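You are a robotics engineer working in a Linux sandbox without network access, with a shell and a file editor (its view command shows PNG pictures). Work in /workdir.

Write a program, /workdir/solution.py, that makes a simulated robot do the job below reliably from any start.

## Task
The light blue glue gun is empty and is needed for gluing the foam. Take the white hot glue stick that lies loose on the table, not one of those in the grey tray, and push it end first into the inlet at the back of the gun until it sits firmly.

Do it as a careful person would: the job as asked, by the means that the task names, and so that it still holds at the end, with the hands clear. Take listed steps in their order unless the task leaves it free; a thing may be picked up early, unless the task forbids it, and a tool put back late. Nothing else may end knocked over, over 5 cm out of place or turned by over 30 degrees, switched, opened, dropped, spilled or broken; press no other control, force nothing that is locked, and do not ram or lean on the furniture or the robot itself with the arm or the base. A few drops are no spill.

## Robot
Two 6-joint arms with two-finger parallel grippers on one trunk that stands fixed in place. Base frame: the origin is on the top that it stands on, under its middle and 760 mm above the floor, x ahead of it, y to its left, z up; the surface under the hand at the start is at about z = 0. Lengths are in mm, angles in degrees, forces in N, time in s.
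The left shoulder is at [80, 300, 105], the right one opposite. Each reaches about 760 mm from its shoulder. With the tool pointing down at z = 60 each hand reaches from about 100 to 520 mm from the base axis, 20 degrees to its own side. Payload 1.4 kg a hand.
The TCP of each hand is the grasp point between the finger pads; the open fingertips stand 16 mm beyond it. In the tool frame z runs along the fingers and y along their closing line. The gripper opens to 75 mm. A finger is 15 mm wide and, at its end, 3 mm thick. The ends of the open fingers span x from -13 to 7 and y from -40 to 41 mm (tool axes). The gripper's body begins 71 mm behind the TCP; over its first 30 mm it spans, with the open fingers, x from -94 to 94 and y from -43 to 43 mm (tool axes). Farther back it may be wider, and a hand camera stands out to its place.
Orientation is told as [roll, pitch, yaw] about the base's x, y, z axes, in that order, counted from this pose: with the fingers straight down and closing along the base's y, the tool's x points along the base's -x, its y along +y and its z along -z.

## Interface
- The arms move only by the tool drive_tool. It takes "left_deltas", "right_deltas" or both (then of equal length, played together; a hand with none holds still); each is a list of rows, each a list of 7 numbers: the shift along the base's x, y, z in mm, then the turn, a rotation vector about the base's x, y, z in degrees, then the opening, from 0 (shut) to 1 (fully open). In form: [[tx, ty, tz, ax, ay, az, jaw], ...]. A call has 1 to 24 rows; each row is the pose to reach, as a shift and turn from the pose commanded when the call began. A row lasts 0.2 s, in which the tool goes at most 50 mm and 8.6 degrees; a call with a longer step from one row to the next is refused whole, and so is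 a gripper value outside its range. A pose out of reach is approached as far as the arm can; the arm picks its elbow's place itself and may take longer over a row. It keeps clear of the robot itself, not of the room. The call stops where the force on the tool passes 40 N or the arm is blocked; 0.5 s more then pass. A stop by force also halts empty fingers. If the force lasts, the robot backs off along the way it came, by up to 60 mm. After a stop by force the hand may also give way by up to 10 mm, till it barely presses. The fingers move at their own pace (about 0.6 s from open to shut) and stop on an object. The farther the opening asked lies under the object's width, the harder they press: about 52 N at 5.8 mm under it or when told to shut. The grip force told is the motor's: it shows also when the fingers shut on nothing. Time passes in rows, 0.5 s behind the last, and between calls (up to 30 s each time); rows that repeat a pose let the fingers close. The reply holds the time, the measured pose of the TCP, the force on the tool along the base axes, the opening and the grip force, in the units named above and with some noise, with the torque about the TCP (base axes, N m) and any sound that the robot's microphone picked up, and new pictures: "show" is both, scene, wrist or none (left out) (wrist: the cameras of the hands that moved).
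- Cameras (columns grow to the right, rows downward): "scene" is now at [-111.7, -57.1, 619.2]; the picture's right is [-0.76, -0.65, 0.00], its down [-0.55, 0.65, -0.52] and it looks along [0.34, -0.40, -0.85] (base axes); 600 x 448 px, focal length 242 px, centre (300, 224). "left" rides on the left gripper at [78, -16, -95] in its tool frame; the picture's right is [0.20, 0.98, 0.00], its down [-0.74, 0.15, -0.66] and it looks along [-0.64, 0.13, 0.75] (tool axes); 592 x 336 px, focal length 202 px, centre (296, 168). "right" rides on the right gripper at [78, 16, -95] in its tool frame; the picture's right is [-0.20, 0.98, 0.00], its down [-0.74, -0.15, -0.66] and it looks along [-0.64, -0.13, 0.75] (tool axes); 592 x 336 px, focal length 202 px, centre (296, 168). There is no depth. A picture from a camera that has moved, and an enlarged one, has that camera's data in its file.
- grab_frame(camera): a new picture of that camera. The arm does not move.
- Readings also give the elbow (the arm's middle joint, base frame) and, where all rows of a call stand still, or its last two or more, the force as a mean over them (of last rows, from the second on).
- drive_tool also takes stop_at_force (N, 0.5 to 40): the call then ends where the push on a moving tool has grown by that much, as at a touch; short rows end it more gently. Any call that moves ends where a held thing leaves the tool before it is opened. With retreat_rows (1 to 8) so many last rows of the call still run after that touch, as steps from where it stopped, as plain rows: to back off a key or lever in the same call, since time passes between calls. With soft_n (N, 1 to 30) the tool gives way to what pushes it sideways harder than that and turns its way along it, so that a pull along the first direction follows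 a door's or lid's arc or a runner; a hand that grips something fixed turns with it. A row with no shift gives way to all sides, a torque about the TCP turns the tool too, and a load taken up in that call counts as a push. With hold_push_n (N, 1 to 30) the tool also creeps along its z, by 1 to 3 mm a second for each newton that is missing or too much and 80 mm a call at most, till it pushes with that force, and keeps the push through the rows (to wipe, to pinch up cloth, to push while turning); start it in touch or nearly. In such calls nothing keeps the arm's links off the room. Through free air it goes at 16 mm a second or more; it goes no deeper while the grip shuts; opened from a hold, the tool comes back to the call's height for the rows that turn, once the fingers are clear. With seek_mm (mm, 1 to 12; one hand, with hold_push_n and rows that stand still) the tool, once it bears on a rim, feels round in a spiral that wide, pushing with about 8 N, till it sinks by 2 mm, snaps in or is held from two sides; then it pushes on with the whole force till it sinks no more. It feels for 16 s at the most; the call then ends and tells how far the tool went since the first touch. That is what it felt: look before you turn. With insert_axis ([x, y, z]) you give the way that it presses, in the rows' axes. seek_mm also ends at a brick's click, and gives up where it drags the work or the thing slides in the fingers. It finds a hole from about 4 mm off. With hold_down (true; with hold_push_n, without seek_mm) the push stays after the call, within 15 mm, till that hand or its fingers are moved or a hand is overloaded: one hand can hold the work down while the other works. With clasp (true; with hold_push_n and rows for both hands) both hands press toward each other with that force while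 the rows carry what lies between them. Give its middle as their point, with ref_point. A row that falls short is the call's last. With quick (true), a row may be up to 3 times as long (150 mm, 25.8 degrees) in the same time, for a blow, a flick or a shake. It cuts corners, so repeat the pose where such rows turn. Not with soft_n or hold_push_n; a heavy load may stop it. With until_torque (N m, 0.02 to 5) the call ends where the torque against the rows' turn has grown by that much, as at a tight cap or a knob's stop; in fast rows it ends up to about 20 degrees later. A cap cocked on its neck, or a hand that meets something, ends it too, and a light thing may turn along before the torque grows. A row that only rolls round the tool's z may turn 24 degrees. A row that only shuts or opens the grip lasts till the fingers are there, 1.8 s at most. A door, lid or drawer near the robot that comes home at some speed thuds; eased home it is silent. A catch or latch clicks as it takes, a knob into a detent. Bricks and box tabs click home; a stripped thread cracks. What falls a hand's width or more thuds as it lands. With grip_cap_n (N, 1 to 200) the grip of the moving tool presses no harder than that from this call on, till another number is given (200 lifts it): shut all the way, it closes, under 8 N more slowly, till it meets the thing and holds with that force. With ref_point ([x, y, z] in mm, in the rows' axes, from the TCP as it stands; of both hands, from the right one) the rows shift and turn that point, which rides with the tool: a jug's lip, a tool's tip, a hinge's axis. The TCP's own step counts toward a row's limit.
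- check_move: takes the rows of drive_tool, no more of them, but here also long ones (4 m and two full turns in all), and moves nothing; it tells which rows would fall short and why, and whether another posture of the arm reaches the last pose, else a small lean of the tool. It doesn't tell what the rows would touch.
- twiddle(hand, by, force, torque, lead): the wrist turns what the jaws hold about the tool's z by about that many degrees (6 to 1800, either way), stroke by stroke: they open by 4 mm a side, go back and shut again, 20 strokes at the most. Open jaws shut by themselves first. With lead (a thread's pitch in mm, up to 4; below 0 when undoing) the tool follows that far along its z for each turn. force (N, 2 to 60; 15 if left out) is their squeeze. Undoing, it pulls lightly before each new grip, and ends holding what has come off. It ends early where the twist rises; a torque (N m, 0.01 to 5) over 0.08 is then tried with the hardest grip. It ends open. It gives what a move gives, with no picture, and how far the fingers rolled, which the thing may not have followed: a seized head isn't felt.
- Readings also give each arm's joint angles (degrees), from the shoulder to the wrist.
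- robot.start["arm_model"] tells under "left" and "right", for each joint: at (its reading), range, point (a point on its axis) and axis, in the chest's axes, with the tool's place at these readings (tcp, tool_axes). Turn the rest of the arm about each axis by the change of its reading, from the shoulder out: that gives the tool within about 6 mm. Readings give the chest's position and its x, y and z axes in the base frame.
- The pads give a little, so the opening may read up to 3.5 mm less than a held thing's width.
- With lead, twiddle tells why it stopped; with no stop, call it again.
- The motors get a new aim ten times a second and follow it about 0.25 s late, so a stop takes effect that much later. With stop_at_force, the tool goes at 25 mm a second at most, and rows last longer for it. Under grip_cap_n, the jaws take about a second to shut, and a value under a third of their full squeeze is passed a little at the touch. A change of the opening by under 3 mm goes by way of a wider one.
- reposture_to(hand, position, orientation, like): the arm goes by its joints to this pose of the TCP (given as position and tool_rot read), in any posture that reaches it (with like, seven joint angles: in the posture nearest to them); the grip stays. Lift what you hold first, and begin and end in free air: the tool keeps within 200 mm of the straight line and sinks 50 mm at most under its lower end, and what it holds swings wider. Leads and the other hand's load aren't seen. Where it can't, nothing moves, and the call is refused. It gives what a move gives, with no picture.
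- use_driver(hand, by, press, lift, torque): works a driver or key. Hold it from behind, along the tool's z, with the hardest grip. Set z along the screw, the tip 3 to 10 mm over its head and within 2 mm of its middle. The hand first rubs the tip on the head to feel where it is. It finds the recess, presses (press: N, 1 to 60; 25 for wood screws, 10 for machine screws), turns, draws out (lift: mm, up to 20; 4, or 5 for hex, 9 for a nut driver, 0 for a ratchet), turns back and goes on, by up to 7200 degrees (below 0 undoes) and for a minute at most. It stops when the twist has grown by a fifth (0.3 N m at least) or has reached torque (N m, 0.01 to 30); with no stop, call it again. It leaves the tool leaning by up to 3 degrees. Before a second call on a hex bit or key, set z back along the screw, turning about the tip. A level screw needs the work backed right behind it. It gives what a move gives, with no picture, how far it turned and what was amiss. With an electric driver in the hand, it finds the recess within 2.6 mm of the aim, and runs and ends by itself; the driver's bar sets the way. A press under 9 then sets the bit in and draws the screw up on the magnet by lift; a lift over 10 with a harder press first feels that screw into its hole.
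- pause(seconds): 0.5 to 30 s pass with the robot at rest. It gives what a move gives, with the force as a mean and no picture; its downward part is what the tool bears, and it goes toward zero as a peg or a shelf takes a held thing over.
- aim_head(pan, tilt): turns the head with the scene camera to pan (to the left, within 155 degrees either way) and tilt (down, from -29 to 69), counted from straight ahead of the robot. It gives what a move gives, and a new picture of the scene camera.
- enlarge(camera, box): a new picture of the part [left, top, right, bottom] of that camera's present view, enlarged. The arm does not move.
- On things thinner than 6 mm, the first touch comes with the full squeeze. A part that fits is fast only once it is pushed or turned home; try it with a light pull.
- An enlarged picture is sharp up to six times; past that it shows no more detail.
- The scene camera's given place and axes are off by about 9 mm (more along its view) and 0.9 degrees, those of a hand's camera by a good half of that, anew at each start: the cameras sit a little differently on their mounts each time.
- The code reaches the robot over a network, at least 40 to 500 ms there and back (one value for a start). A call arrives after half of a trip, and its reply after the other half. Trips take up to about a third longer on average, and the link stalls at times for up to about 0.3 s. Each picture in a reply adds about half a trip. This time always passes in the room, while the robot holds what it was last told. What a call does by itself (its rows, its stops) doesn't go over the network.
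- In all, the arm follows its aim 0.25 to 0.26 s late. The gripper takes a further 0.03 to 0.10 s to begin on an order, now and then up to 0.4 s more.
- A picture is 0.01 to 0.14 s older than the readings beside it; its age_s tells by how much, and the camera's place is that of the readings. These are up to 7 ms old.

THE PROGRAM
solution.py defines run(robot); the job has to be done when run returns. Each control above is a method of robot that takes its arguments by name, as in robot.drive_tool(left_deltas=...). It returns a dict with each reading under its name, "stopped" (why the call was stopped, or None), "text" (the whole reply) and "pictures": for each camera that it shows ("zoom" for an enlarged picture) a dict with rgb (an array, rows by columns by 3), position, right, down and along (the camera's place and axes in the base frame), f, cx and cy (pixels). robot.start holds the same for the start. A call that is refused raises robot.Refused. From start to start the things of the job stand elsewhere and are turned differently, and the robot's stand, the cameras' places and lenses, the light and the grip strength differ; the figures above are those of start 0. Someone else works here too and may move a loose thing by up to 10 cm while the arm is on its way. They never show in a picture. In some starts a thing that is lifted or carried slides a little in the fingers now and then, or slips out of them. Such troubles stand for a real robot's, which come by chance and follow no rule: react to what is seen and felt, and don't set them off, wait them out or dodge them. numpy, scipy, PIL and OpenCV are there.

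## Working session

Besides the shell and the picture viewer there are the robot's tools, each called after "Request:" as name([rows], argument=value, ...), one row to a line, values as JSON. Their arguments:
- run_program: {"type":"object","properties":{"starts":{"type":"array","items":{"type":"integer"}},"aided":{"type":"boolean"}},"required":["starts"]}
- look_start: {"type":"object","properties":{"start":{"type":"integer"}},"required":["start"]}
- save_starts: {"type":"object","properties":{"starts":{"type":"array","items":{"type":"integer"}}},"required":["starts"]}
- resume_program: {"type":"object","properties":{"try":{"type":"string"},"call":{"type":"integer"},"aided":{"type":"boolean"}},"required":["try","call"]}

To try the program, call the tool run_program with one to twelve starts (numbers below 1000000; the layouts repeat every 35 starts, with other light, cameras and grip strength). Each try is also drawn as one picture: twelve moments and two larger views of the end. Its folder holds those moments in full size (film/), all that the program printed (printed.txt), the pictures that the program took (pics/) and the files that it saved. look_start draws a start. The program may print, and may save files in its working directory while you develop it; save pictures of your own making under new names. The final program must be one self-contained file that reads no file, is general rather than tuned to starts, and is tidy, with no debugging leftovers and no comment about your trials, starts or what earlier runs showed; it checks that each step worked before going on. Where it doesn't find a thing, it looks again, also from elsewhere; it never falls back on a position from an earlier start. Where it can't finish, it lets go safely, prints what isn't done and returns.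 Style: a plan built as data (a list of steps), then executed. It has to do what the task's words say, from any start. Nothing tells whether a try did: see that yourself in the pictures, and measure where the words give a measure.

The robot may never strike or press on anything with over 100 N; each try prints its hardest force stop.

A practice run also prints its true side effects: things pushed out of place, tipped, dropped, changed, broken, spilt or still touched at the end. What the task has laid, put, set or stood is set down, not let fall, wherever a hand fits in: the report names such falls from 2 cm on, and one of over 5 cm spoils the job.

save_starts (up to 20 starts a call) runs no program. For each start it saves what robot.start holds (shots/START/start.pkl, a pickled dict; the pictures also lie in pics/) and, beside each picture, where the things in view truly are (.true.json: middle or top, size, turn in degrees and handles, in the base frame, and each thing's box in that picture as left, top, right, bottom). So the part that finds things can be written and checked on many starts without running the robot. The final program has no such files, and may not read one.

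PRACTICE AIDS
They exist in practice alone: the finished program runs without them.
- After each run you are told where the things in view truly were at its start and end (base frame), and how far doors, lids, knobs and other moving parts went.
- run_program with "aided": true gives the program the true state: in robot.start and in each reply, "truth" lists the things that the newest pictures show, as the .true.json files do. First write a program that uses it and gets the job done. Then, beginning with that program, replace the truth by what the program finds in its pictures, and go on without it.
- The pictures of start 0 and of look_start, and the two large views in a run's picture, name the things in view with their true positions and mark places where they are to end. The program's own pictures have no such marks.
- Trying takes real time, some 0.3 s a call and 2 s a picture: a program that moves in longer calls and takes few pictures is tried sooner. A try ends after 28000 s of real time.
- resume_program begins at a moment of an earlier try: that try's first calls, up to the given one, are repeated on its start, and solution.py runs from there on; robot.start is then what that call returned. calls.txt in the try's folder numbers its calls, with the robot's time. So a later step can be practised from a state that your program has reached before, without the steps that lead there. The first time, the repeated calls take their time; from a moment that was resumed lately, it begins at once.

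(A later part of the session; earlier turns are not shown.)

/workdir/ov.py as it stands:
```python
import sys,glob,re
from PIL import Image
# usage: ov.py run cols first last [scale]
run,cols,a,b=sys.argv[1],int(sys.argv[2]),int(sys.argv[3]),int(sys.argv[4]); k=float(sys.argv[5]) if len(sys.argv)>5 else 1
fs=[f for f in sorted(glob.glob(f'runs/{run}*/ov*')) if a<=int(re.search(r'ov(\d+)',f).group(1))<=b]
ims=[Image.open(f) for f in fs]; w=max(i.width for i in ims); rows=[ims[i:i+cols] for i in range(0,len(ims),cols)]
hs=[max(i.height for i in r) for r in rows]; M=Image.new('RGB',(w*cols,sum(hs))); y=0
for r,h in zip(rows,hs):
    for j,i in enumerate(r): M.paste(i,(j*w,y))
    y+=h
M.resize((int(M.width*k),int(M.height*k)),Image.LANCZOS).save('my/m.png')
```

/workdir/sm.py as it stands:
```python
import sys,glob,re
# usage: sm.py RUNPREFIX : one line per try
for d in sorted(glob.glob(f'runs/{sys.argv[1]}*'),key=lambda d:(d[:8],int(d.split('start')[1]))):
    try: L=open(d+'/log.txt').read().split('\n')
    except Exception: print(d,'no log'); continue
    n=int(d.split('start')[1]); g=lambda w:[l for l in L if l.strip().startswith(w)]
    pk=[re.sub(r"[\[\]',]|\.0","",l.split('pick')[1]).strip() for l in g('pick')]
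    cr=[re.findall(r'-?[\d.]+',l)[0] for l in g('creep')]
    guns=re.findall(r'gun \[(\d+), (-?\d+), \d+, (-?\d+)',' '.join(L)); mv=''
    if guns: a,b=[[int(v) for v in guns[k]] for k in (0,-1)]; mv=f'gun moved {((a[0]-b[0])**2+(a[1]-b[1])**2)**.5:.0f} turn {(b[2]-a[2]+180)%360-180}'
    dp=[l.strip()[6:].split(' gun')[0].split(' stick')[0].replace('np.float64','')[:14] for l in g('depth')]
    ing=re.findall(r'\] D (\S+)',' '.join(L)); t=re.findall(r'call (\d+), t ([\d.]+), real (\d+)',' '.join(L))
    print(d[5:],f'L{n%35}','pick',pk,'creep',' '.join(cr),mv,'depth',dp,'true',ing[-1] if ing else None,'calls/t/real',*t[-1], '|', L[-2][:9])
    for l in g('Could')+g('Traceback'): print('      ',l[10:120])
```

Request:
run_program(starts=[41,42,43,44,46,47,49,52], aided=true)

```text
start 41: the program ran to its end; ended at 300 s after 152 calls; force stops 0; side effects: none; picture: runs/027_start41/film.png
truly, at the start (base frame, mm): glue gun inlet top [280.0, -97.0, 69.0], turned -69.0 degrees; bamboo board middle [361.0, 334.0, 8.0], turned -97.0 degrees; glue gun cord middle [347.0, -295.0, 6.0]; felt pen middle [301.0, 287.0, 21.0], turned -37.0 degrees; card fence middle [300.0, 350.0, 16.0], turned -126.0 degrees; foam crumb middle [508.0, 202.0, 3.0], turned -75.0 degrees; glue gun plug middle [558.0, -320.0, 45.0], turned -90.0 degrees; pen cap middle [254.0, 224.0, 22.0], turned -37.0 degrees; long foam slab middle [565.0, 320.0, 11.0], turned -96.0 degrees; glue gun middle [279.0, -115.0, 53.0], turned 84.0 degrees; card offcut middle [438.0, 95.0, 0.0], turned -70.0 degrees; small foam block middle [538.0, 135.0, 11.0], turned -81.0 degrees; card offcut middle [410.0, 86.0, 0.0], turned 0.0 degrees; glue gun trigger middle [279.0, -107.0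, 29.0], turned to -0.0 degrees (shut 0.0, open 24.0); card offcut middle [466.0, 86.0, 0.0], turned 70.0 degrees; socket switch middle [637.0, -320.0, 38.0], turned to -11.0 degrees (shut -11.0, open 11.0)
truly, at the end (base frame, mm): hot glue stick middle [85.0, -90.0, 4.0], turned 180.0 degrees; glue gun inlet top [280.0, -97.0, 69.0], turned -69.0 degrees; felt pen middle [301.0, 287.0, 21.0], turned -37.0 degrees; pen cap middle [254.0, 224.0, 22.0], turned -37.0 degrees; card fence middle [300.0, 350.0, 16.0], turned -126.0 degrees; glue gun middle [279.0, -115.0, 53.0], turned 84.0 degrees; bamboo board middle [361.0, 334.0, 8.0], turned -97.0 degrees; glue gun cord middle [347.0, -295.0, 6.0]; glue gun trigger middle [279.0, -107.0, 29.0], turned to -0.0 degrees (shut 0.0, open 24.0); wire stand middle [285.0, -52.0, 9.0], turned to -0.0 degrees (shut 0.0, open 125.0); ruler middle [212.0, -40.0, 1.0], turned -87.0 degrees; drip tile middle [330.0, 25.0, 3.0], turned -107.0 degrees
truly, parts that move: glue gun trigger turns from 0 (shut) to 24 (open) degrees: -0 at the start, -0 to -0 on the way, -0 at the end; socket switch turns from -11 (shut) to 11 (open) degrees: -11 at the start, -11 to -11 on the way, -11 at the end; wire stand turns from 0 (shut) to 125 (open) degrees: -0 at the start, -0 to -0 on the way, -0 at the end
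Could not pick the stick up: the stick is not where it was.
Could not pick the stick up: the stick is not where it was.
Could not line it up with the inlet: the stick was not seen at the inlet.
Could not line it up with the inlet: the stick was not seen at the inlet.
Could not line it up with the inlet: the stick was not seen at the inlet.
Could not bring the stick behind the inlet: it has to be taken anew.
Could not pick the stick up: the stick is not in the fingers.
Could not pick the stick up: the stick is not where it was.
Not done: the stick is not in the gun.

start 42: the program ran to its end; ended at 98 s after 70 calls; force stops 0; side effects: glue stick was not pressed home; picture: runs/027_start42/film.png
truly, at the start (base frame, mm): glue gun inlet top [234.0, -147.0, 69.0], turned -80.0 degrees; bamboo board middle [311.0, 284.0, 8.0], turned -97.0 degrees; long foam slab middle [515.0, 270.0, 11.0], turned -96.0 degrees; glue gun plug middle [508.0, -370.0, 45.0], turned -90.0 degrees; glue gun cord middle [298.0, -346.0, 6.0]; card fence middle [250.0, 300.0, 16.0], turned -126.0 degrees; felt pen middle [251.0, 237.0, 21.0], turned -37.0 degrees; foam crumb middle [458.0, 152.0, 3.0], turned -75.0 degrees; pen cap middle [490.0, -167.0, 10.0], turned 179.0 degrees; craft chick middle [531.0, 436.0, 38.0], turned -104.0 degrees; pen cap middle [520.0, -171.0, 10.0], turned 180.0 degrees; socket switch middle [587.0, -370.0, 38.0], turned to -11.0 degrees (shut -11.0, open 11.0); glue gun middle [228.0, -165.0, 53.0], turned 73.0 degrees; pen cap middle [550.0, -167.0, 10.0], turned -180.0 degrees; wiggle eye middle [607.0, 276.0, 6.0], turned -90.0 degrees; foam wing middle [610.0, 346.0, 5.0], turned -110.0 degrees
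truly, at the end (base frame, mm): hot glue stick middle [38.0, -131.0, 4.0], turned -177.0 degrees; glue gun inlet top [234.0, -147.0, 69.0], turned -80.0 degrees; card fence middle [250.0, 300.0, 16.0], turned -126.0 degrees; felt pen middle [251.0, 237.0, 21.0], turned -37.0 degrees; pen cap middle [204.0, 174.0, 22.0], turned -37.0 degrees; glue gun middle [228.0, -165.0, 53.0], turned 73.0 degrees; bamboo board middle [311.0, 284.0, 8.0], turned -97.0 degrees; glue gun trigger middle [231.0, -157.0, 29.0], turned to -0.0 degrees (shut 0.0, open 24.0); glue gun cord middle [298.0, -346.0, 6.0]; wire stand middle [247.0, -104.0, 9.0], turned to -0.0 degrees (shut 0.0, open 125.0); ruler middle [162.0, -90.0, 1.0], turned -87.0 degrees; glue gun plug middle [508.0, -370.0, 45.0], turned -90.0 degrees; long foam slab middle [515.0, 270.0, 11.0], turned -96.0 degrees; hot glue stick middle [380.0, -85.0, 7.0], turned -5.0 degrees
truly, parts that move: socket switch turns from -11 (shut) to 11 (open) degrees: -11 at the start, -11 to -11 on the way, -11 at the end; glue gun trigger turns from 0 (shut) to 24 (open) degrees: -0 at the start, -0 to -0 on the way, -0 at the end; wire stand turns from 0 (shut) to 125 (open) degrees: -0 at the start, -0 to -0 on the way, -0 at the end
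Could not bring the stick behind the inlet: the left arm found no free way.
Could not clear the view: the left arm found no free way.
Could not clear the view: the left arm found no free way.
Could not clear the view: the left arm found no free way.
Could not clear the view: the left arm found no free way.
Could not clear the view: the left arm found no free way.
Could not clear the view: the left arm found no free way.
Could not clear the view: the left arm found no free way.
Could not clear the hands: the left arm found no free way.
Not done: the stick is not in the gun.

start 43: the program ran to its end; ended at 379 s after 209 calls; force stops 0; side effects: none; picture: runs/027_start43/film.png
truly, at the start (base frame, mm): hot glue stick middle [464.0, -226.0, 4.0], turned -96.0 degrees; glue gun inlet top [277.0, -165.0, 71.0], turned 89.0 degrees; bamboo board middle [361.0, 334.0, 8.0], turned -97.0 degrees; glue gun cord middle [367.0, -251.0, 6.0]; felt pen middle [301.0, 287.0, 21.0], turned -37.0 degrees; card fence middle [300.0, 350.0, 16.0], turned -126.0 degrees; pen cap middle [254.0, 224.0, 22.0], turned -37.0 degrees; glue gun plug middle [558.0, -320.0, 45.0], turned -90.0 degrees; long foam slab middle [565.0, 320.0, 11.0], turned -96.0 degrees; glue gun middle [286.0, -149.0, 55.0], turned -113.0 degrees; glue gun trigger middle [284.0, -157.0, 31.0], turned to -0.0 degrees (shut 0.0, open 24.0); card offcut middle [438.0, 95.0, 0.0], turned -70.0 degrees; small foam block middle [538.0, 135.0, 11.0], turned -81.0 degrees; card offcut middle [410.0, 86.0, 0.0], turned 0.0 degrees; card offcut middle [466.0, 86.0, 0.0], turned 70.0 degrees; pen cap middle [540.0, -117.0, 10.0], turned 179.0 degrees
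truly, at the end (base frame, mm): hot glue stick middle [312.0, -154.0, 99.0], turned 130.0 degrees; glue gun inlet top [284.0, -184.0, 70.0], turned 68.0 degrees; pen cap middle [254.0, 224.0, 22.0], turned -37.0 degrees; felt pen middle [301.0, 287.0, 21.0], turned -37.0 degrees; card fence middle [300.0, 350.0, 16.0], turned -126.0 degrees; glue gun middle [298.0, -171.0, 55.0], turned -135.0 degrees; bamboo board middle [361.0, 334.0, 8.0], turned -97.0 degrees; glue gun trigger middle [293.0, -179.0, 31.0], turned to -0.0 degrees (shut 0.0, open 24.0); wire stand middle [255.0, -219.0, 11.0], turned to -0.0 degrees (shut 0.0, open 125.0); glue gun cord middle [372.0, -259.0, 6.0]; ruler middle [212.0, -40.0, 1.0], turned -87.0 degrees; drip tile middle [330.0, 25.0, 3.0], turned -107.0 degrees
truly, parts that move: glue gun trigger turns from 0 (shut) to 24 (open) degrees: -0 at the start, -0 to -0 on the way, -0 at the end; wire stand turns from 0 (shut) to 125 (open) degrees: -0 at the start, -0 to -0 on the way, -0 at the end; socket switch turns from -11 (shut) to 11 (open) degrees: -11 at the start, -11 to -11 on the way, -11 at the end
Could not check that it sits firmly: it is not seen at its full depth.
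Done: the stick sits firmly in the gun.

start 44: the program ran to its end; ended at 193 s after 122 calls; force stops 1, the hardest at 40 N; side effects: none; picture: runs/027_start44/film.png
truly, at the start (base frame, mm): hot glue stick middle [200.0, -384.0, 4.0], turned -80.0 degrees; glue gun inlet top [191.0, -193.0, 69.0], turned 26.0 degrees; bamboo board middle [361.0, 284.0, 8.0], turned -97.0 degrees; card fence middle [300.0, 300.0, 16.0], turned -126.0 degrees; felt pen middle [301.0, 237.0, 21.0], turned -37.0 degrees; long foam slab middle [565.0, 270.0, 11.0], turned -96.0 degrees; foam crumb middle [508.0, 152.0, 3.0], turned -75.0 degrees; pen cap middle [254.0, 174.0, 22.0], turned -37.0 degrees; small foam block middle [538.0, 85.0, 11.0], turned -81.0 degrees; card offcut middle [438.0, 45.0, 0.0], turned -70.0 degrees; foam egg middle [552.0, 515.0, 27.0], turned -160.0 degrees; card offcut middle [410.0, 36.0, 0.0], turned 0.0 degrees; foam wing middle [660.0, 346.0, 5.0], turned -110.0 degrees; foam wing middle [667.0, 311.0, 5.0], turned 75.0 degrees; card offcut middle [466.0, 36.0, 0.0], turned 70.0 degrees; foam flower middle [673.0, 235.0, 5.0], turned -90.0 degrees
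truly, at the end (base frame, mm): hot glue stick middle [230.0, -195.0, 97.0], turned 117.0 degrees; glue gun inlet top [188.0, -193.0, 69.0], turned 25.0 degrees; glue gun middle [207.0, -194.0, 53.0], turned 178.0 degrees; glue gun trigger middle [199.0, -194.0, 29.0], turned to -0.0 degrees (shut 0.0, open 24.0); card fence middle [300.0, 300.0, 16.0], turned -126.0 degrees; felt pen middle [301.0, 237.0, 21.0], turned -37.0 degrees; pen cap middle [254.0, 174.0, 22.0], turned -37.0 degrees; wire stand middle [144.0, -191.0, 9.0], turned to -0.0 degrees (shut 0.0, open 125.0); bamboo board middle [361.0, 284.0, 8.0], turned -97.0 degrees; glue gun cord middle [353.0, -331.0, 6.0]; ruler middle [212.0, -90.0, 1.0], turned -87.0 degrees
truly, parts that move: glue gun trigger turns from 0 (shut) to 24 (open) degrees: -0 at the start, -0 to -0 on the way, -0 at the end; wire stand turns from 0 (shut) to 125 (open) degrees: -0 at the start, -0 to 0.1 on the way, -0 at the end; socket switch turns from -11 (shut) to 11 (open) degrees: -11 at the start, -11 to -11 on the way, -11 at the end
Done: the stick sits firmly in the gun.

start 46: the program ran to its end; ended at 221 s after 150 calls; force stops 0; side effects: none; picture: runs/027_start46/film.png
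truly, at the start (base frame, mm): hot glue stick middle [278.0, -444.0, 4.0], turned -39.0 degrees; glue gun inlet top [274.0, -253.0, 70.0], turned 23.0 degrees; bamboo board middle [311.0, 284.0, 8.0], turned -97.0 degrees; long foam slab middle [515.0, 270.0, 11.0], turned -96.0 degrees; card fence middle [250.0, 300.0, 16.0], turned -126.0 degrees; felt pen middle [251.0, 237.0, 21.0], turned -37.0 degrees; foam crumb middle [458.0, 152.0, 3.0], turned -75.0 degrees; foam wing middle [610.0, 346.0, 5.0], turned -110.0 degrees; foam crumb middle [560.0, 150.0, 3.0], turned 25.0 degrees; foam wing middle [617.0, 311.0, 5.0], turned 75.0 degrees; pen cap middle [204.0, 174.0, 22.0], turned -37.0 degrees; small foam block middle [488.0, 85.0, 11.0], turned -81.0 degrees; foam egg middle [502.0, 515.0, 27.0], turned -160.0 degrees; foam flower middle [623.0, 235.0, 5.0], turned -90.0 degrees; foam wing middle [644.0, 304.0, 5.0], turned 115.0 degrees; foam wing middle [641.0, 339.0, 5.0], turned -52.0 degrees
truly, at the end (base frame, mm): hot glue stick middle [314.0, -256.0, 100.0], turned 34.0 degrees; glue gun inlet top [274.0, -254.0, 70.0], turned 23.0 degrees; glue gun middle [293.0, -256.0, 55.0], turned 176.0 degrees; glue gun trigger middle [285.0, -255.0, 31.0], turned to -0.0 degrees (shut 0.0, open 24.0); card fence middle [250.0, 300.0, 16.0], turned -126.0 degrees; felt pen middle [251.0, 237.0, 21.0], turned -37.0 degrees; wire stand middle [231.0, -252.0, 9.0], turned to -0.0 degrees (shut 0.0, open 125.0); pen cap middle [204.0, 174.0, 22.0], turned -37.0 degrees; bamboo board middle [311.0, 284.0, 8.0], turned -97.0 degrees; glue gun cord middle [325.0, -335.0, 7.0]; ruler middle [162.0, -90.0, 1.0], turned -87.0 degrees; glue gun plug middle [508.0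, -370.0, 45.0], turned -90.0 degrees
truly, parts that move: glue gun trigger turns from 0 (shut) to 24 (open) degrees: -0 at the start, -0 to -0 on the way, -0 at the end; wire stand turns from 0 (shut) to 125 (open) degrees: -0 at the start, -0 to -0 on the way, -0 at the end; socket switch turns from -11 (shut) to 11 (open) degrees: -11 at the start, -11 to -11 on the way, -11 at the end
Could not line it up with the inlet: the stick was not seen at the inlet.
Done: the stick sits firmly in the gun.

start 47: the program ran to its end; ended at 444 s after 291 calls; force stops 0; side effects: none; picture: runs/027_start47/film.png
truly, at the start (base frame, mm): glue gun inlet top [305.0, -107.0, 69.0], turned -97.0 degrees; bamboo board middle [361.0, 334.0, 8.0], turned -97.0 degrees; glue gun cord middle [348.0, -295.0, 6.0]; felt pen middle [301.0, 287.0, 21.0], turned -37.0 degrees; card fence middle [300.0, 350.0, 16.0], turned -126.0 degrees; glue gun plug middle [558.0, -320.0, 45.0], turned -90.0 degrees; foam crumb middle [508.0, 202.0, 3.0], turned -75.0 degrees; pen cap middle [254.0, 224.0, 22.0], turned -37.0 degrees; long foam slab middle [565.0, 320.0, 11.0], turned -96.0 degrees; glue gun middle [294.0, -122.0, 53.0], turned 55.0 degrees; glue gun trigger middle [299.0, -115.0, 29.0], turned to -0.0 degrees (shut 0.0, open 24.0); card offcut middle [438.0, 95.0, 0.0], turned -70.0 degrees; small foam block middle [538.0, 135.0, 11.0], turned -81.0 degrees; card offcut middle [410.0, 86.0, 0.0], turned 0.0 degrees; pen cap middle [540.0, -117.0, 10.0], turned 179.0 degrees; socket switch middle [637.0, -320.0, 38.0], turned to -11.0 degrees (shut -11.0, open 11.0)
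truly, at the end (base frame, mm): hot glue stick middle [285.0, -136.0, 97.0], turned 137.0 degrees; glue gun inlet top [308.0, -102.0, 69.0], turned -97.0 degrees; pen cap middle [254.0, 224.0, 22.0], turned -37.0 degrees; felt pen middle [301.0, 287.0, 21.0], turned -37.0 degrees; glue gun middle [298.0, -117.0, 53.0], turned 56.0 degrees; card fence middle [300.0, 350.0, 16.0], turned -126.0 degrees; glue gun cord middle [349.0, -294.0, 6.0]; glue gun trigger middle [302.0, -110.0, 29.0], turned to -0.0 degrees (shut 0.0, open 24.0); bamboo board middle [361.0, 334.0, 8.0], turned -97.0 degrees; wire stand middle [333.0, -65.0, 9.0], turned to -0.0 degrees (shut 0.0, open 125.0); ruler middle [212.0, -40.0, 1.0], turned -87.0 degrees
truly, parts that move: glue gun trigger turns from 0 (shut) to 24 (open) degrees: -0 at the start, -0 to -0 on the way, -0 at the end; socket switch turns from -11 (shut) to 11 (open) degrees: -11 at the start, -11 to -11 on the way, -11 at the end; wire stand turns from 0 (shut) to 125 (open) degrees: -0 at the start, -0 to 0.1 on the way, -0 at the end
Could not check that it sits firmly: it is not seen at its full depth.
Done: the stick sits firmly in the gun.

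start 49: the program ran to its end; ended at 483 s after 331 calls; force stops 0; side effects: none; picture: runs/027_start49/film.png
truly, at the start (base frame, mm): hot glue stick middle [427.0, -345.0, 4.0], turned -4.0 degrees; glue gun inlet top [321.0, -291.0, 70.0], turned 104.0 degrees; glue gun middle [325.0, -273.0, 55.0], turned -107.0 degrees; bamboo board middle [361.0, 284.0, 8.0], turned -97.0 degrees; glue gun trigger middle [321.0, -281.0, 31.0], turned to -0.0 degrees (shut 0.0, open 24.0); glue gun cord middle [371.0, -324.0, 7.0]; card fence middle [300.0, 300.0, 16.0], turned -126.0 degrees; felt pen middle [301.0, 237.0, 21.0], turned -37.0 degrees; long foam slab middle [565.0, 270.0, 11.0], turned -96.0 degrees; glue gun plug middle [558.0, -370.0, 45.0], turned -90.0 degrees; foam crumb middle [545.0, 398.0, 3.0], turned -25.0 degrees; foam crumb middle [508.0, 152.0, 3.0], turned -75.0 degrees; pen cap middle [254.0, 174.0, 22.0], turned -37.0 degrees; pen cap middle [540.0, -167.0, 10.0], turned 179.0 degrees; pen cap middle [570.0, -171.0, 10.0], turned 180.0 degrees; craft chick middle [581.0, 436.0, 38.0], turned -104.0 degrees
truly, at the end (base frame, mm): hot glue stick middle [342.0, -260.0, 97.0], turned 44.0 degrees; glue gun inlet top [327.0, -299.0, 69.0], turned 98.0 degrees; glue gun middle [333.0, -281.0, 53.0], turned -109.0 degrees; card fence middle [300.0, 300.0, 16.0], turned -126.0 degrees; felt pen middle [301.0, 237.0, 21.0], turned -37.0 degrees; pen cap middle [254.0, 174.0, 22.0], turned -37.0 degrees; glue gun trigger middle [330.0, -289.0, 29.0], turned to -0.0 degrees (shut 0.0, open 24.0); bamboo board middle [361.0, 284.0, 8.0], turned -97.0 degrees; wire stand middle [312.0, -340.0, 9.0], turned to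 -0.0 degrees (shut 0.0, open 125.0); glue gun cord middle [378.0, -337.0, 7.0]; ruler middle [212.0, -90.0, 1.0], turned -87.0 degrees
truly, parts that move: glue gun trigger turns from 0 (shut) to 24 (open) degrees: -0 at the start, -0 to -0 on the way, -0 at the end; wire stand turns from 0 (shut) to 125 (open) degrees: -0 at the start, -0 to -0 on the way, -0 at the end; socket switch turns from -11 (shut) to 11 (open) degrees: -11 at the start, -11 to -11 on the way, -11 at the end
Could not line it up with the inlet: the stick was not seen at the inlet.
Could not take hold of gun and stick: the stick is not in the fingers.
Could not check the stick in the gun: the stick is not in the gun.
Could not check that it sits firmly: it is not seen at its full depth.
Done: the stick sits firmly in the gun.

start 52: the program ran to its end; ended at 249 s after 147 calls; force stops 0; side effects: none; picture: runs/027_start52/film.png
truly, at the start (base frame, mm): glue gun inlet top [346.0, -156.0, 69.0], turned -100.0 degrees; bamboo board middle [361.0, 284.0, 8.0], turned -97.0 degrees; glue gun cord middle [348.0, -342.0, 6.0]; card fence middle [300.0, 300.0, 16.0], turned -126.0 degrees; glue gun middle [335.0, -171.0, 53.0], turned 53.0 degrees; felt pen middle [301.0, 237.0, 21.0], turned -37.0 degrees; glue gun trigger middle [340.0, -165.0, 29.0], turned to -0.0 degrees (shut 0.0, open 24.0); glue gun plug middle [558.0, -370.0, 45.0], turned -90.0 degrees; long foam slab middle [565.0, 270.0, 11.0], turned -96.0 degrees; wire stand middle [373.0, -121.0, 9.0], turned to -0.0 degrees (shut 0.0, open 125.0); foam crumb middle [508.0, 152.0, 3.0], turned -75.0 degrees; pen cap middle [254.0, 174.0, 22.0], turned -37.0 degrees; pen cap middle [540.0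, -167.0, 10.0], turned 179.0 degrees; pen cap middle [570.0, -171.0, 10.0], turned 180.0 degrees; hot glue stick middle [430.0, -85.0, 7.0], turned -5.0 degrees; hot glue stick middle [446.0, -87.0, 7.0], turned -4.0 degrees
truly, at the end (base frame, mm): hot glue stick middle [328.0, -182.0, 98.0], turned 74.0 degrees; glue gun inlet top [352.0, -150.0, 69.0], turned -99.0 degrees; card fence middle [300.0, 300.0, 16.0], turned -126.0 degrees; felt pen middle [301.0, 237.0, 21.0], turned -37.0 degrees; pen cap middle [254.0, 174.0, 22.0], turned -37.0 degrees; glue gun middle [341.0, -165.0, 53.0], turned 53.0 degrees; bamboo board middle [361.0, 284.0, 8.0], turned -97.0 degrees; glue gun cord middle [348.0, -339.0, 6.0]; glue gun trigger middle [345.0, -158.0, 29.0], turned to -0.0 degrees (shut 0.0, open 24.0); ruler middle [212.0, -90.0, 1.0], turned -87.0 degrees; wire stand middle [378.0, -114.0, 9.0], turned to -0.0 degrees (shut 0.0, open 125.0)
truly, parts that move: glue gun trigger turns from 0 (shut) to 24 (open) degrees: -0 at the start, -0 to -0 on the way, -0 at the end; wire stand turns from 0 (shut) to 125 (open) degrees: -0 at the start, -0 to 0.4 on the way, -0 at the end
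Done: the stick sits firmly in the gun.
```

```bash
cd /workdir; python3 sm.py 027 | grep -v "^   "; echo; grep -v -E "way |share|bias|mount" runs/027_start41/log.txt | cut -c1-130 | head -70
```

```text
027_start41 L6 pick ['0.6 left 1 0 68 0', '1.5 left 1 0 68 -8', '1.7 right 1 168 62 8', '2 right 0 22 68 0', '2.4 left 1 0 62 8'] creep  gun moved 0 turn 0 depth [] true -244.3 calls/t/real 148 283.1 355 | Not done:
027_start42 L7 pick ['1.5 left 1 0 62 8'] creep  gun moved 0 turn 0 depth [] true -17.9 calls/t/real 50 68.2 86 | Not done:
027_start43 L8 pick ['0 right 1 0 68 0'] creep 1.6 9.4 27.1 gun moved 25 turn -22 depth ['1 21.4', '1 41.2'] true 41.3 calls/t/real 208 378.4 488 | Done: the
027_start44 L9 pick ['0 right 0 10 68 0'] creep 9.9 26.1 gun moved 2 turn -1 depth ['1 43.0'] true 41.0 calls/t/real 121 192.7 260 | Done: the
027_start46 L11 pick ['3.7 right 1 0 68 8'] creep 9.7 26. gun moved 2 turn -1 depth ['1 42.7'] true 41.5 calls/t/real 149 220.4 319 | Done: the
027_start47 L12 pick ['0.3 left 1 0 68 0'] creep 2.5 2.5 2.3 2.3 2.3 10.6 26.5 gun moved 6 turn 1 depth ['1 39.6', '1 40.2'] true 41.8 calls/t/real 290 443.1 561 | Done: the
027_start49 L14 pick ['0 right 1 0 68 0', '2.5 right 0 22 80 8'] creep 10.3 26.8 9. 26.6 gun moved 11 turn -2 depth ['0 None', '0 None', '0 None', '0 None', '0 None', '1 39.9', '1 39.6'] true 41.2 calls/t/real 330 482.9 640 | Done: the
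027_start52 L17 pick ['0.8 left 1 0 74 -8'] creep 10.2 26.3 gun moved 8 turn 0 depth ['1 42.1'] true 42.1 calls/t/real 146 248.9 346 | Done: the

== clear the view (call 0, t 0.0, real 0) 
== check the hand cameras (call 2, t 6.2, real 7) gun [279, -115, 53, 84, 0]
== find the glue gun (call 4, t 6.2, real 10) gun [279, -115, 53, 84, 0]
    standing 0.71 [656.5 294.6  94. ] 106
    standing 0.89 [ 295.8 -133.7   94. ] 84
== find the loose stick (call 8, t 8.4, real 20) gun [279, -115, 53, 84, 0]
    #2 sides 1.00 off [1.8 1.2] w 6.8 len 84
    end 0.82 -0.8
    end 0.91 0.8
    loose 1.00 [ 108.4 -142.7    3.5  109.9  -42.7    3.5]
== pick the stick up (call 11, t 13.9, real 30) gun [279, -115, 53, 84, 0] stick [89, -91, 4]
    pick [0.6, 'left', 1.0, 0.0, 68.0, 0.0]
    #3 sides 0.36 off [26.4 38.5] w 6.7 len 83
Could not pick the stick up: the stick is not where it was.
== clear the view (call 14, t 26.8, real 39) gun [279, -115, 53, 84, 0] stick [89, -91, 4]
== check the hand cameras (call 15, t 31.7, real 42) gun [279, -115, 53, 84, 0] stick [89, -91, 4]
== find the glue gun (call 15, t 31.7, real 42) gun [279, -115, 53, 84, 0] stick [89, -91, 4]
    standing 0.71 [656.9 295.5  94. ] 106
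    standing 0.84 [ 294.5 -134.9   94. ] 83
== find the loose stick (call 19, t 33.0, real 53) gun [279, -115, 53, 84, 0] stick [89, -91, 4]
    #5 sides 1.00 off [1.8 1.2] w 6.8 len 84
    end 0.83 -0.8
    end 0.91 0.8
    loose 1.00 [ 108.4 -142.7    3.5  109.9  -42.7    3.5]
== pick the stick up (call 22, t 38.2, real 62) gun [279, -115, 53, 84, 0] stick [89, -91, 4]
    pick [1.5, 'left', 1.0, 0.0, 68.0, -8.0]
    #6 sides 0.24 off [24.  40.2] w 6.8 len 83
Could not pick the stick up: the stick is not where it was.
== clear the view (call 25, t 50.8, real 69) gun [279, -115, 53, 84, 0] stick [89, -91, 4]
== check the hand cameras (call 26, t 56.0, real 72) gun [279, -115, 53, 84, 0] stick [89, -91, 4]
== find the glue gun (call 26, t 56.0, real 72) gun [279, -115, 53, 84, 0] stick [89, -91, 4]
    standing 0.71 [656.9 295.5  94. ] 106
    standing 0.84 [ 295.3 -134.6   94. ] 83
== find the loose stick (call 30, t 57.2, real 80) gun [279, -115, 53, 84, 0] stick [89, -91, 4]
    #8 sides 1.00 off [1.8 1.2] w 6.8 len 84
    end 0.81 -0.8
    end 0.89 0.8
    loose 1.00 [ 108.4 -142.7    3.5  109.9  -42.7    3.5]
== pick the stick up (call 33, t 62.2, real 88) gun [279, -115, 53, 84, 0] stick [89, -91, 4]
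    pick [1.7, 'right', 1.0, 168.0, 62.0, 8.0]
    #9 sides 0.85 off [26.1 18.7] w 7.4 len 83
    end 0.49 31.9
    end 0.83 -15.9
    #10 sides 1.00 off [0.6 1.9] w 7.6 len 83
    end 0.84 8.7
    end 0.83 4.3
    #11 sides 0.99 off [0.6 1. ] w 7.8 len 83
    end 0.73 2.5
    end 0.09 7.8
    ! 44 ['stopped in row 4 (right hand): the force on the tool changed by as much as was asked; the commanded pose now l']
    down [ 109.6 -108.5   25.2] [0.8 0.2 3.4]
    down [ 110.5 -109.    24.7] [ 0.3 -0.7 10.8]
    grip right 0 5.4 at [ 115.4 -108.8   22.4]
== bring the stick behind the inlet (call 47, t 88.8, real 107) gun [279, -115, 53, 84, 0] stick [85, -90, 44]
    views -80.0 [('left', -31, 0.32), ('left', 39, -0.02)]
== line it up with the inlet (call 52, t 101.9, real 124) gun [279, -115, 53, 84, 0] stick [271, -212, 166] in-gun [-58.8  -2.2   
Could not line it up with the inlet: the stick was not seen at the inlet.
== clear the view (call 58, t 112.7, real 139) gun [279, -115, 53, 84, 0] stick [271, -212, 166] in-gun [-58.8  -2.2   9.9] D -59.
== find the glue gun (call 61, t 123.0, real 151) gun [279, -115, 53, 84, 0] stick [220, -299, 329] in-gun [-228.9   39.4   87.8] 
    standing 0.71 [656.9 295.5  94. ] 106
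    standing 0.84 [ 295.4 -134.6   94. ] 84
== bring the stick behind the inlet (call 65, t 124.2, real 162) gun [279, -115, 53, 84, 0] stick [220, -299, 329] in-gun [-228.9 
    views -50.0 [('left', -31, -0.06), ('left', 23, -0.13)]
== line it up with the inlet (call 70, t 141.7, real 180) gun [279, -115, 53, 84, 0] stick [271, -212, 156] in-gun [-52.9  -2.2   
Could not line it up with the inlet: the stick was not seen at the inlet.
== clear the view (call 76, t 153.3, real 194) gun [279, -115, 53, 84, 0] stick [271, -212, 156] in-gun [-52.9  -2.2   1.8] D -53.
== find the glue gun (call 79, t 163.1, real 204) gun [279, -115, 53, 84, 0] stick [218, -300, 330] in-gun [-230.5   41.3   87.9] 
    standing 0.71 [656.9 295.5  94. ] 106
    standing 0.84 [ 295.3 -134.6   94. ] 83
== bring the stick behind the inlet (call 83, t 164.3, real 213) gun [279, -115, 53, 84, 0] stick [218, -300, 330] in-gun [-230.5 
```

```bash
cd /workdir && grep -A9 "== line it" runs/027_start41/log.txt | grep -E "#|bias" | cut -c1-130 | head -12; sed -n '/== pick/,/Could not clear/p' runs/027_start42/log.txt | grep -v -E "share|end " | cut -c1-200; python3 ov.py 027_start41 3 12 20 0.75
```

```text
    #13 gun share 0.94 shift [-21.4  -1.8   9.8] turn [-2.6 -1.8  1.1]
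    bias left [ 22.9  -1.2 -11.2] [ 2.6  1.8 -1.1]
    #14 gun share 0.98 shift [-8.7 -3.4 11.5] turn [-0.8 -0.3  0.4]
    bias left [ 32.3   1.6 -21.8] [ 3.4  2.1 -1.5]
    #17 gun share 0.92 shift [-22.    0.6   5. ] turn [-1.4 -2.1  1. ]
    bias left [25.2 -4.  -7.7] [ 1.4  2.1 -1. ]
    #18 gun share 0.96 shift [-1.7 -8.5  9.6] turn [-2.1 -0.   0.4]
    bias left [ 27.7   3.7 -13.3] [ 3.5  2.1 -1.4]
    #21 gun share 0.96 shift [-27.4  -4.1  23.2] turn [-3.3 -1.9  1.4]
    bias left [ 30.3   1.3 -20.1] [ 3.3  1.9 -1.4]
    #22 gun share 0.93 shift [  4.8  15.4 -13.8] turn [ 2.2 -0.6 -0.5]
    bias left [ 26.   -7.2 -12.8] [ 1.1  2.5 -0.9]
== pick the stick up (call 10, t 11.4, real 17) gun [228, -165, 53, 73, 0] stick [48, -104, 4]
    pick [1.5, 'left', 1.0, 0.0, 62.0, 8.0]
    way left [ -0. -35.  80.  85.   0.  -0.] [-90.  31.  72.  73. -16.  46.] 38
    #3 sides 0.64 off [20.5 23.8] w 7.7 len 83
    bias left [24.7  3.   0. ] [0.  0.  2.6]
    way left [-90.  31.  72.  73. -16.  46.] [-92.  47.  51.  82.  -8.   1.] 11
    #4 sides 0.65 off [3.1 8.3] w 7.8 len 83
    bias left [18.3  3.3  0. ] [ 0.  0. -1.]
    #5 sides 0.68 off [1.3 1.8] w 8.0 len 83
    bias left [16.7  3.3  0. ] [ 0.   0.  -1.4]
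    ! 23 ['stopped in row 3 (left hand): the force on the tool changed by as much as was asked; the commanded pose now li']
    down [  43.7 -114.9   29.5] [ 0.3  4.1 -1. ]
    down [  44.1 -115.5   28.7] [-0.7  3.6  4.6]
    grip left 0 5.8 at [  47.4 -115.6   27.2]
== bring the stick behind the inlet (call 26, t 39.5, real 46) gun [228, -165, 53, 73, 0] stick [46, -108, 41]
    views -20.0 [('right', -18, 0.6), ('right', -66, 0.59)]
    way left [-91.  47.  53.  80.  -9.  -2.] [-83.  39.  48.  78.  12. -13.] 6
    bias left [  8.3  26.  -17.6] [ 5.9  0.6 -1.5]
    way left [-83.  40.  48.  78.  12. -14.] [-80.  43.  45.  46.   4.  20.] 8
    ! 30 ['left hand out of reach, approached as far as the arm can: row 5 (row 5: the arm would meet the other arm; shor']
    way left [-82.  41.  46.  58.   8.   7.] [-80.  43.  45.  46.   4.  20.] 3
    ! 31 ['left hand out of reach, approached as far as the arm can: row 1 (row 1: the arm would meet the other arm; shor']
    way left [-82.  41.  46.  58.   8.   7.] [-80.  43.  45.  46.   4.  20.] 3
    ! 32 ['left hand out of reach, approached as far as the arm can: row 1 (row 1: the arm would meet the other arm; shor']
Could not bring the stick behind the inlet: the left arm found no free way.
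== clear the view (call 32, t 50.1, real 61) gun [228, -165, 53, 73, 0] stick [181, -223, 129] in-gun [-14.3  28.   -3.5] D -18.9
    way left [-82.  41.  46.  58.   8.   7.] [  0. -35.  80.  85.   0.   0.] 40
    ! 33 ['left hand out of reach, approached as far as the arm can: row 1 (row 1: the arm would meet the other arm; shor']
    way left [-82.  41.  46.  58.   8.   7.] [  0. -35.  80.  85.   0.   0.] 40
    ! 34 ['left hand out of reach, approached as far as the arm can: row 1 (row 1: the arm would meet the other arm; shor']
    way left [-82.  41.  46.  58.   8.   7.] [  0. -35.  80.  85.   0.   0.] 40
    ! 35 ['left hand out of reach, approached as far as the arm can: row 1 (row 1: the arm would meet the other arm; shor']
Could not clear the view: the left arm found no free way.
```

View /workdir/my/m.png

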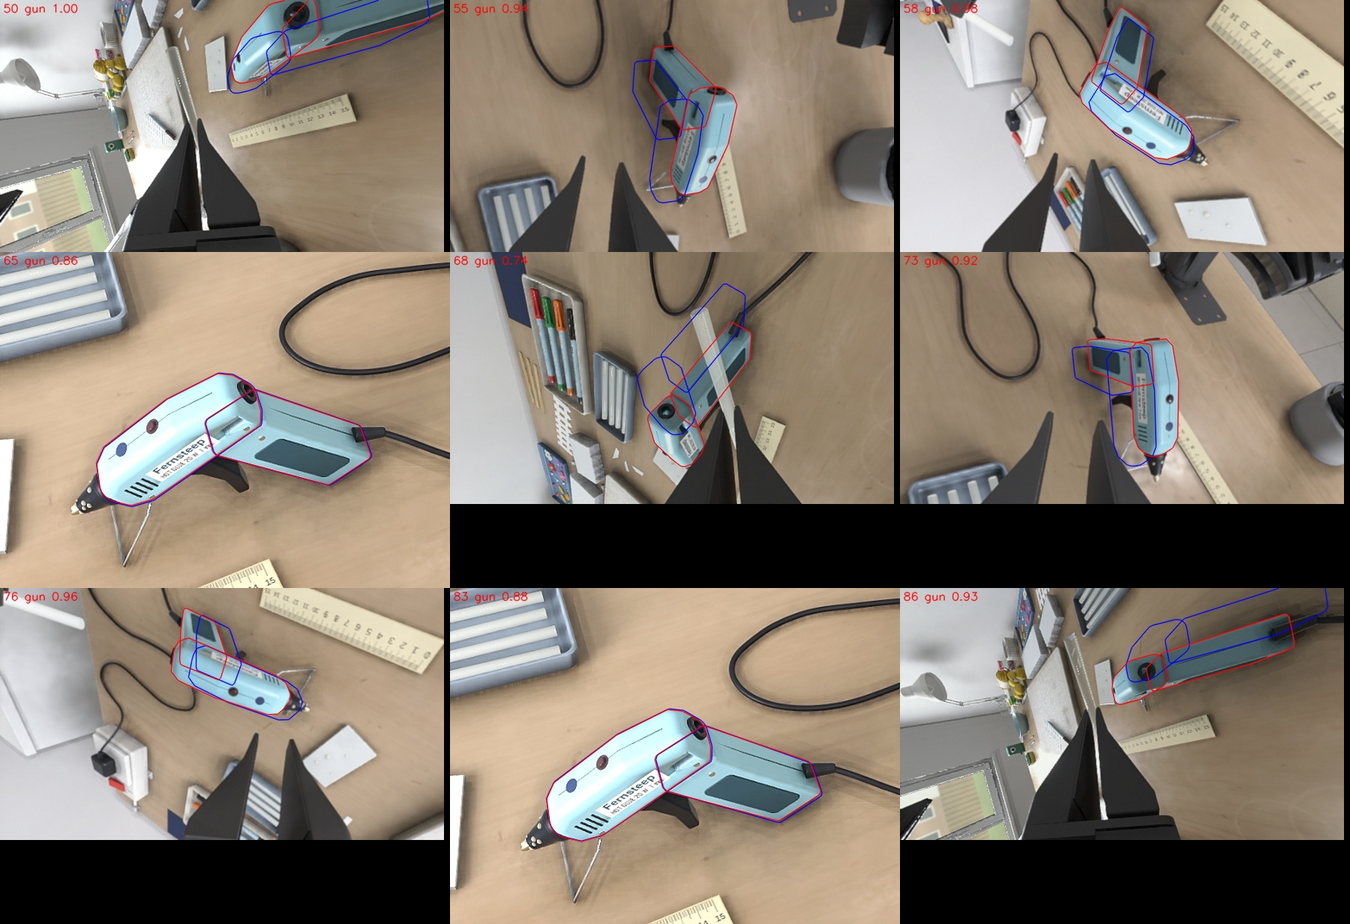

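```bash
cd /workdir && F='grep -v -E "way (left|right)|bias|mount|    tip|standing"'; echo 43; sed -n '/== feed/,/Could not/p' runs/027_start43/log.txt | eval $F | grep -v "share.*shift \[.\?.\?0\.[0-9]" | cut -c1-165; echo 49; sed -n '/== line/,/== take/p' runs/027_start49/log.txt | head -90 | eval $F | grep -v "share.*shift \[.\?.\?0\.[0-9]" | cut -c1-165
```

```text
43
== feed it in (call 42, t 75.9, real 95) stick [306, -89, 127] gun [286, -149, 55, -113, 4] in-gun [-8.2 -5.  -1.5] D -7.3
    #21 sides 0.99 off [0. 0.] w 7.2 len 48
    #22 sides 1.00 off [0.3 0.2] w 7.0 len 48
  creep [1.6 4. ] [1.6 0.2 0.6] stick [303, -97, 123] gun [286, -149, 55, -113, 4] in-gun [ 1.1 -4.7  0.3] D 1.3
    #28 sides 0.99 off [1.4 1.5] w 7.3 len 47
    #29 sides 1.00 off [0.9 1. ] w 7.0 len 47
    #30 gun share 0.94 shift [0.  0.1 0. ] turn [ 0.  -0.1  0.1]
    #32 gun share 0.94 shift [-0.   0.2  0. ] turn [-0.1 -0.2 -0.2]
    #33 gun share 0.94 shift [-0.  -0.   0.1] turn [-0.  -0.2 -0.2]
    #35 gun share 0.95 shift [-0.   0.2  0.1] turn [-0.1 -0.1 -0.2]
  creep [9.4 0.1] [9.4 0.1 0.1] stick [301, -102, 117] gun [286, -149, 55, -113, 5] in-gun [ 9.  -4.6 -1.4] D 9.4
  creep [27.1  0.2] [27.1 -0.   0.2] stick [296, -116, 106] gun [286, -149, 55, -113, 4] in-gun [27.4 -3.7 -1.6] D 27.9
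    grip right 22.0 21.7 at [ 313.9 -125.4  125.1]
== let go of it (call 94, t 136.1, real 169) stick [296, -117, 104] gun [286, -149, 55, -113, 4] in-gun [29.3 -3.3 -2.6] D 29.7
== take hold of gun and stick (call 96, t 143.5, real 174) stick [296, -117, 104] gun [286, -149, 55, -113, 4] in-gun [29.3 -3.3 -2.6] D 29.7
    team 0.5 right [  1. -24. 146.  34.  47. -60.] [-72.  19. 138. -67.  52. -54.]
    #41 gun share 0.82 shift [-7.9 10.5 -4.4] turn [-3.4 -3.8 -0. ]
    #42 gun share 0.59 shift [2.2 1.5 6.4] turn [ 0.8 -0.3 -0.5]
    grip right 0 26.7 at [ 277.4 -202.2   58.1]
    #43 gun share 0.65 shift [-28.2   4.   44.4] turn [-6.  -5.7 -1.2]
    ! 111 ['left hand out of reach, approached as far as the arm can: row 1 (row 1: joint 4 at its end (1 is at the should']
    ! 113 ['left hand out of reach, approached as far as the arm can: row 1 (row 1: joint 4 at its end (1 is at the should']
    grip left 0 5.1 at [ 309.2 -103.6  125.5]
== push the stick home (call 117, t 184.6, real 232) stick [292, -115, 107] gun [284, -146, 56, -113, 6] in-gun [29.  -4.7  0.8] D 29.7
    push [-49.   -2.9   2.2] F [-5.  -1.6 -1.2] H [70.4  1.8  6.7] 5.1
    push [-45.7  -1.3   2.2] F [-5.9 -2.4 -0.1] H [71.   2.8  6.6] 5.0
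    push [-43.1  -0.5   1.6] F [-5.8 -2.9  0.4] H [71.3  3.2  6.9] 5.0
    push [-40.7  -0.2   2. ] F [-7.6 -2.7 -0.8] H [71.4  3.2  7.2] 5.0
    push [-38.3   0.2   2. ] F [-7.8 -2.7 -1.4] H [71.5  3.2  7.3] 5.0
    push [-36.3   0.3   1.6] F [-8.7 -1.6  2.5] H [71.6  3.4  7.4] 5.0
    push [-34.4   0.    2. ] F [-8.8 -1.7  0.4] H [71.8  3.4  7.3] 5.0
    push [-33.2   1.2   2.4] F [-9.3 -1.9 -1.1] H [72.5  3.5  7.7] 5.0
    push [-31.3   1.4   1.9] F [-12.9  -1.8  -0.5] H [72.7  3.7  7.9] 4.7
    push [-30.2   1.3   2. ] F [-17.6  -2.2  -0.7] H [72.9  3.8  7.9] 4.7
    push [-29.7   1.5   1.7] F [-18.7  -4.    0.6] H [72.9  4.2  7.8] 4.7
    push [-28.4   2.2   2.5] F [-21.7  -2.3  -0.5] H [73.4  4.4  8. ] 4.7
    push [-27.9   2.1   2.9] F [-16.9   0.4   0.8] H [73.5  4.1  8. ] 4.7
    push [-26.5   1.9   3.2] F [-21.2  -0.1  -0.7] H [73.7  4.2  8.2] 4.7
    push [-25.9   1.6   3.5] F [-23.7   0.3  -0.9] H [74.   4.2  8.2] 4.7
    push [-25.7   1.7   3.6] F [-23.2   0.7  -1.2] H [73.9  4.3  8.5] 4.7
    push [-25.1   1.6   3.6] F [-22.4   3.2   1.2] H [74.   4.3  8.6] 4.7
    push [-23.8   1.8   3.9] F [-28.5  -0.6  -1.6] H [74.3  4.4  8.7] 4.7
    push [-40.3  -3.1   2.9] F [ 4.2 -0.7  0.1] H [71.  -0.6  7.3] 4.8
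== let go of both (call 136, t 218.0, real 298) stick [286, -125, 100] gun [281, -146, 56, -113, 5] in-gun [41.5 -3.6  1.2] D 41.7
    grip left 26.8 27.0 at [ 306.2 -112.3  116.8]
    ! 138 ['left hand out of reach, approached as far as the arm can: row 3 (row 3: joint 4 at its end (1 is at the should']
    grip right 48.7 48.7 at [ 275.6 -202.2   58. ]
== check that it sits firmly (call 142, t 235.1, real 317) stick [315, -151, 99] gun [302, -169, 55, -134, 4] in-gun [41.5 -3.2  0. ] D 41.8
    #44 gun share 0.18 shift [ 19.7 -13.3   4.8] turn [ 6.  -1.6 -5.5]
    #46 gun share 0.24 shift [ 6.  -9.   3.7] turn [-3.7  0.3 -6.3]
    #47 gun share 0.43 shift [ -7.7 -41.6  44.2] turn [ 1.  -2.9 -6.2]
    #48 gun share 0.57 shift [ 23.9 -14.2  -5. ] turn [ -0.8   0.9 -13.5]
    #49 sides 0.84 off [2.7 4. ] w 8.3 len 38
    end 0.43 12.6
  depth 1 21.4 stick [315, -151, 99] gun [302, -169, 55, -134, 4] in-gun [41.5 -3.2  0. ] D 41.8
Could not check that it sits firmly: it is not seen at its full depth.
49
== line it up with the inlet (call 30, t 44.9, real 58) stick [357, -206, 153] gun [326, -273, 55, -107, 4] in-gun [-31.6  10.1  13.6] D -32.6
    #7 gun share 0.89 shift [ 12.   -6.  -15.1] turn [1.5 4.  2.8]
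    #8 gun share 0.90 shift [  2.1 -27.8  19.4] turn [-1.4  0.7  2.8]
    #9 sides 0.96 off [15.6 14.4] w 7.3 len 42
    #10 sides 0.55 off [9.9 9.2] w 6.4 len 42
    end 0.40 21.9
    end 0.39 -11.5
    #11 gun share 0.87 shift [ 12.2  -6.4 -15.5] turn [1.6 4.  3.2]
    #13 sides 1.00 off [2.6 2.5] w 7.6 len 33
    #14 sides 0.35 off [4.5 8.9] w 4.8 len 56
Could not line it up with the inlet: the stick was not seen at the inlet.
== clear the view (call 39, t 53.7, real 74) stick [321, -206, 150] gun [326, -273, 55, -107, 4] in-gun [-21.4 -24.4  17.4] D -25.2
== find the glue gun (call 42, t 62.6, real 84) stick [208, -298, 341] gun [326, -273, 55, -107, 4] in-gun [ -35.7 -105.5  243. ] D -202.2
    #15 gun share 0.89 shift [ 14.4  -7.6 -15.2] turn [ 1.4  3.9 -0.7]
== bring the stick behind the inlet (call 45, t 63.6, real 90) stick [208, -298, 341] gun [326, -273, 55, -107, 4] in-gun [ -35.7 -105.5  243. ] D -202.2
    views 20.0 [('left', -67, 0.33), ('left', 3, 0.92)]
    #16 gun share 0.79 shift [  1.3 -19.2  -3.8] turn [-2.6  6.   3.9]
== line it up with the inlet (call 50, t 76.3, real 109) stick [328, -184, 148] gun [326, -273, 55, -107, 4] in-gun [-38.9 -24.1   2.2] D -41.1
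    #18 gun share 0.67 shift [  7.6  19.  -21.6] turn [-0.  -0.9  0.3]
    #19 sides 0.99 off [5.3 5.5] w 8.1 len 30
    #20 sides 0.65 off [7.6 6.9] w 7.5 len 51
    end 0.67 10.7
    end 0.18 -22.0
    #21 gun share 0.85 shift [ -6.4 -18.5  19.1] turn [-0.2  0.7 -0.3]
    #22 gun share 0.80 shift [  5.2  21.8 -28.3] turn [ 0.1 -0.6  0.2]
    #23 sides 0.99 off [2.7 1.9] w 8.3 len 52
    #24 sides 0.67 off [6.  0.6] w 7.2 len 69
    end 0.88 -0.8
    end 0.00 -28.2
    #25 gun share 0.80 shift [ -8.  -24.2  24.9] turn [ 0.2  0.8 -0.2]
    #26 gun share 0.70 shift [  9.5  20.4 -26. ] turn [ 0.2 -1.   0.4]
    #27 sides 0.86 off [1.6 1.2] w 8.3 len 56
    #28 sides 0.53 off [5.8 6.2] w 7.6 len 67
    end 0.77 7.0
    end 0.31 7.5
== feed it in (call 78, t 125.2, real 168) stick [310, -196, 149] gun [326, -273, 55, -107, 4] in-gun [-25.9 -37.8  12.8] D -32.5
    #29 gun share 0.80 shift [ -7.2 -21.1  21.1] turn [-0.3  0.9 -0.4]
    #30 gun share 0.75 shift [  6.6  20.4 -26.9] turn [-0.  -0.9  0.4]
    #31 sides 0.98 off [1.4 1.2] w 8.4 len 64
    #32 sides 0.55 off [5.5 0.5] w 7.6 len 77
    #34 gun share 0.92 shift [-2.  -3.2 -7.2] turn [ 2.2 -1.9 -0.1]
    #35 gun share 0.90 shift [-1.2 -2.6 -6.8] turn [ 2.2 -1.8 -0.8]
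```

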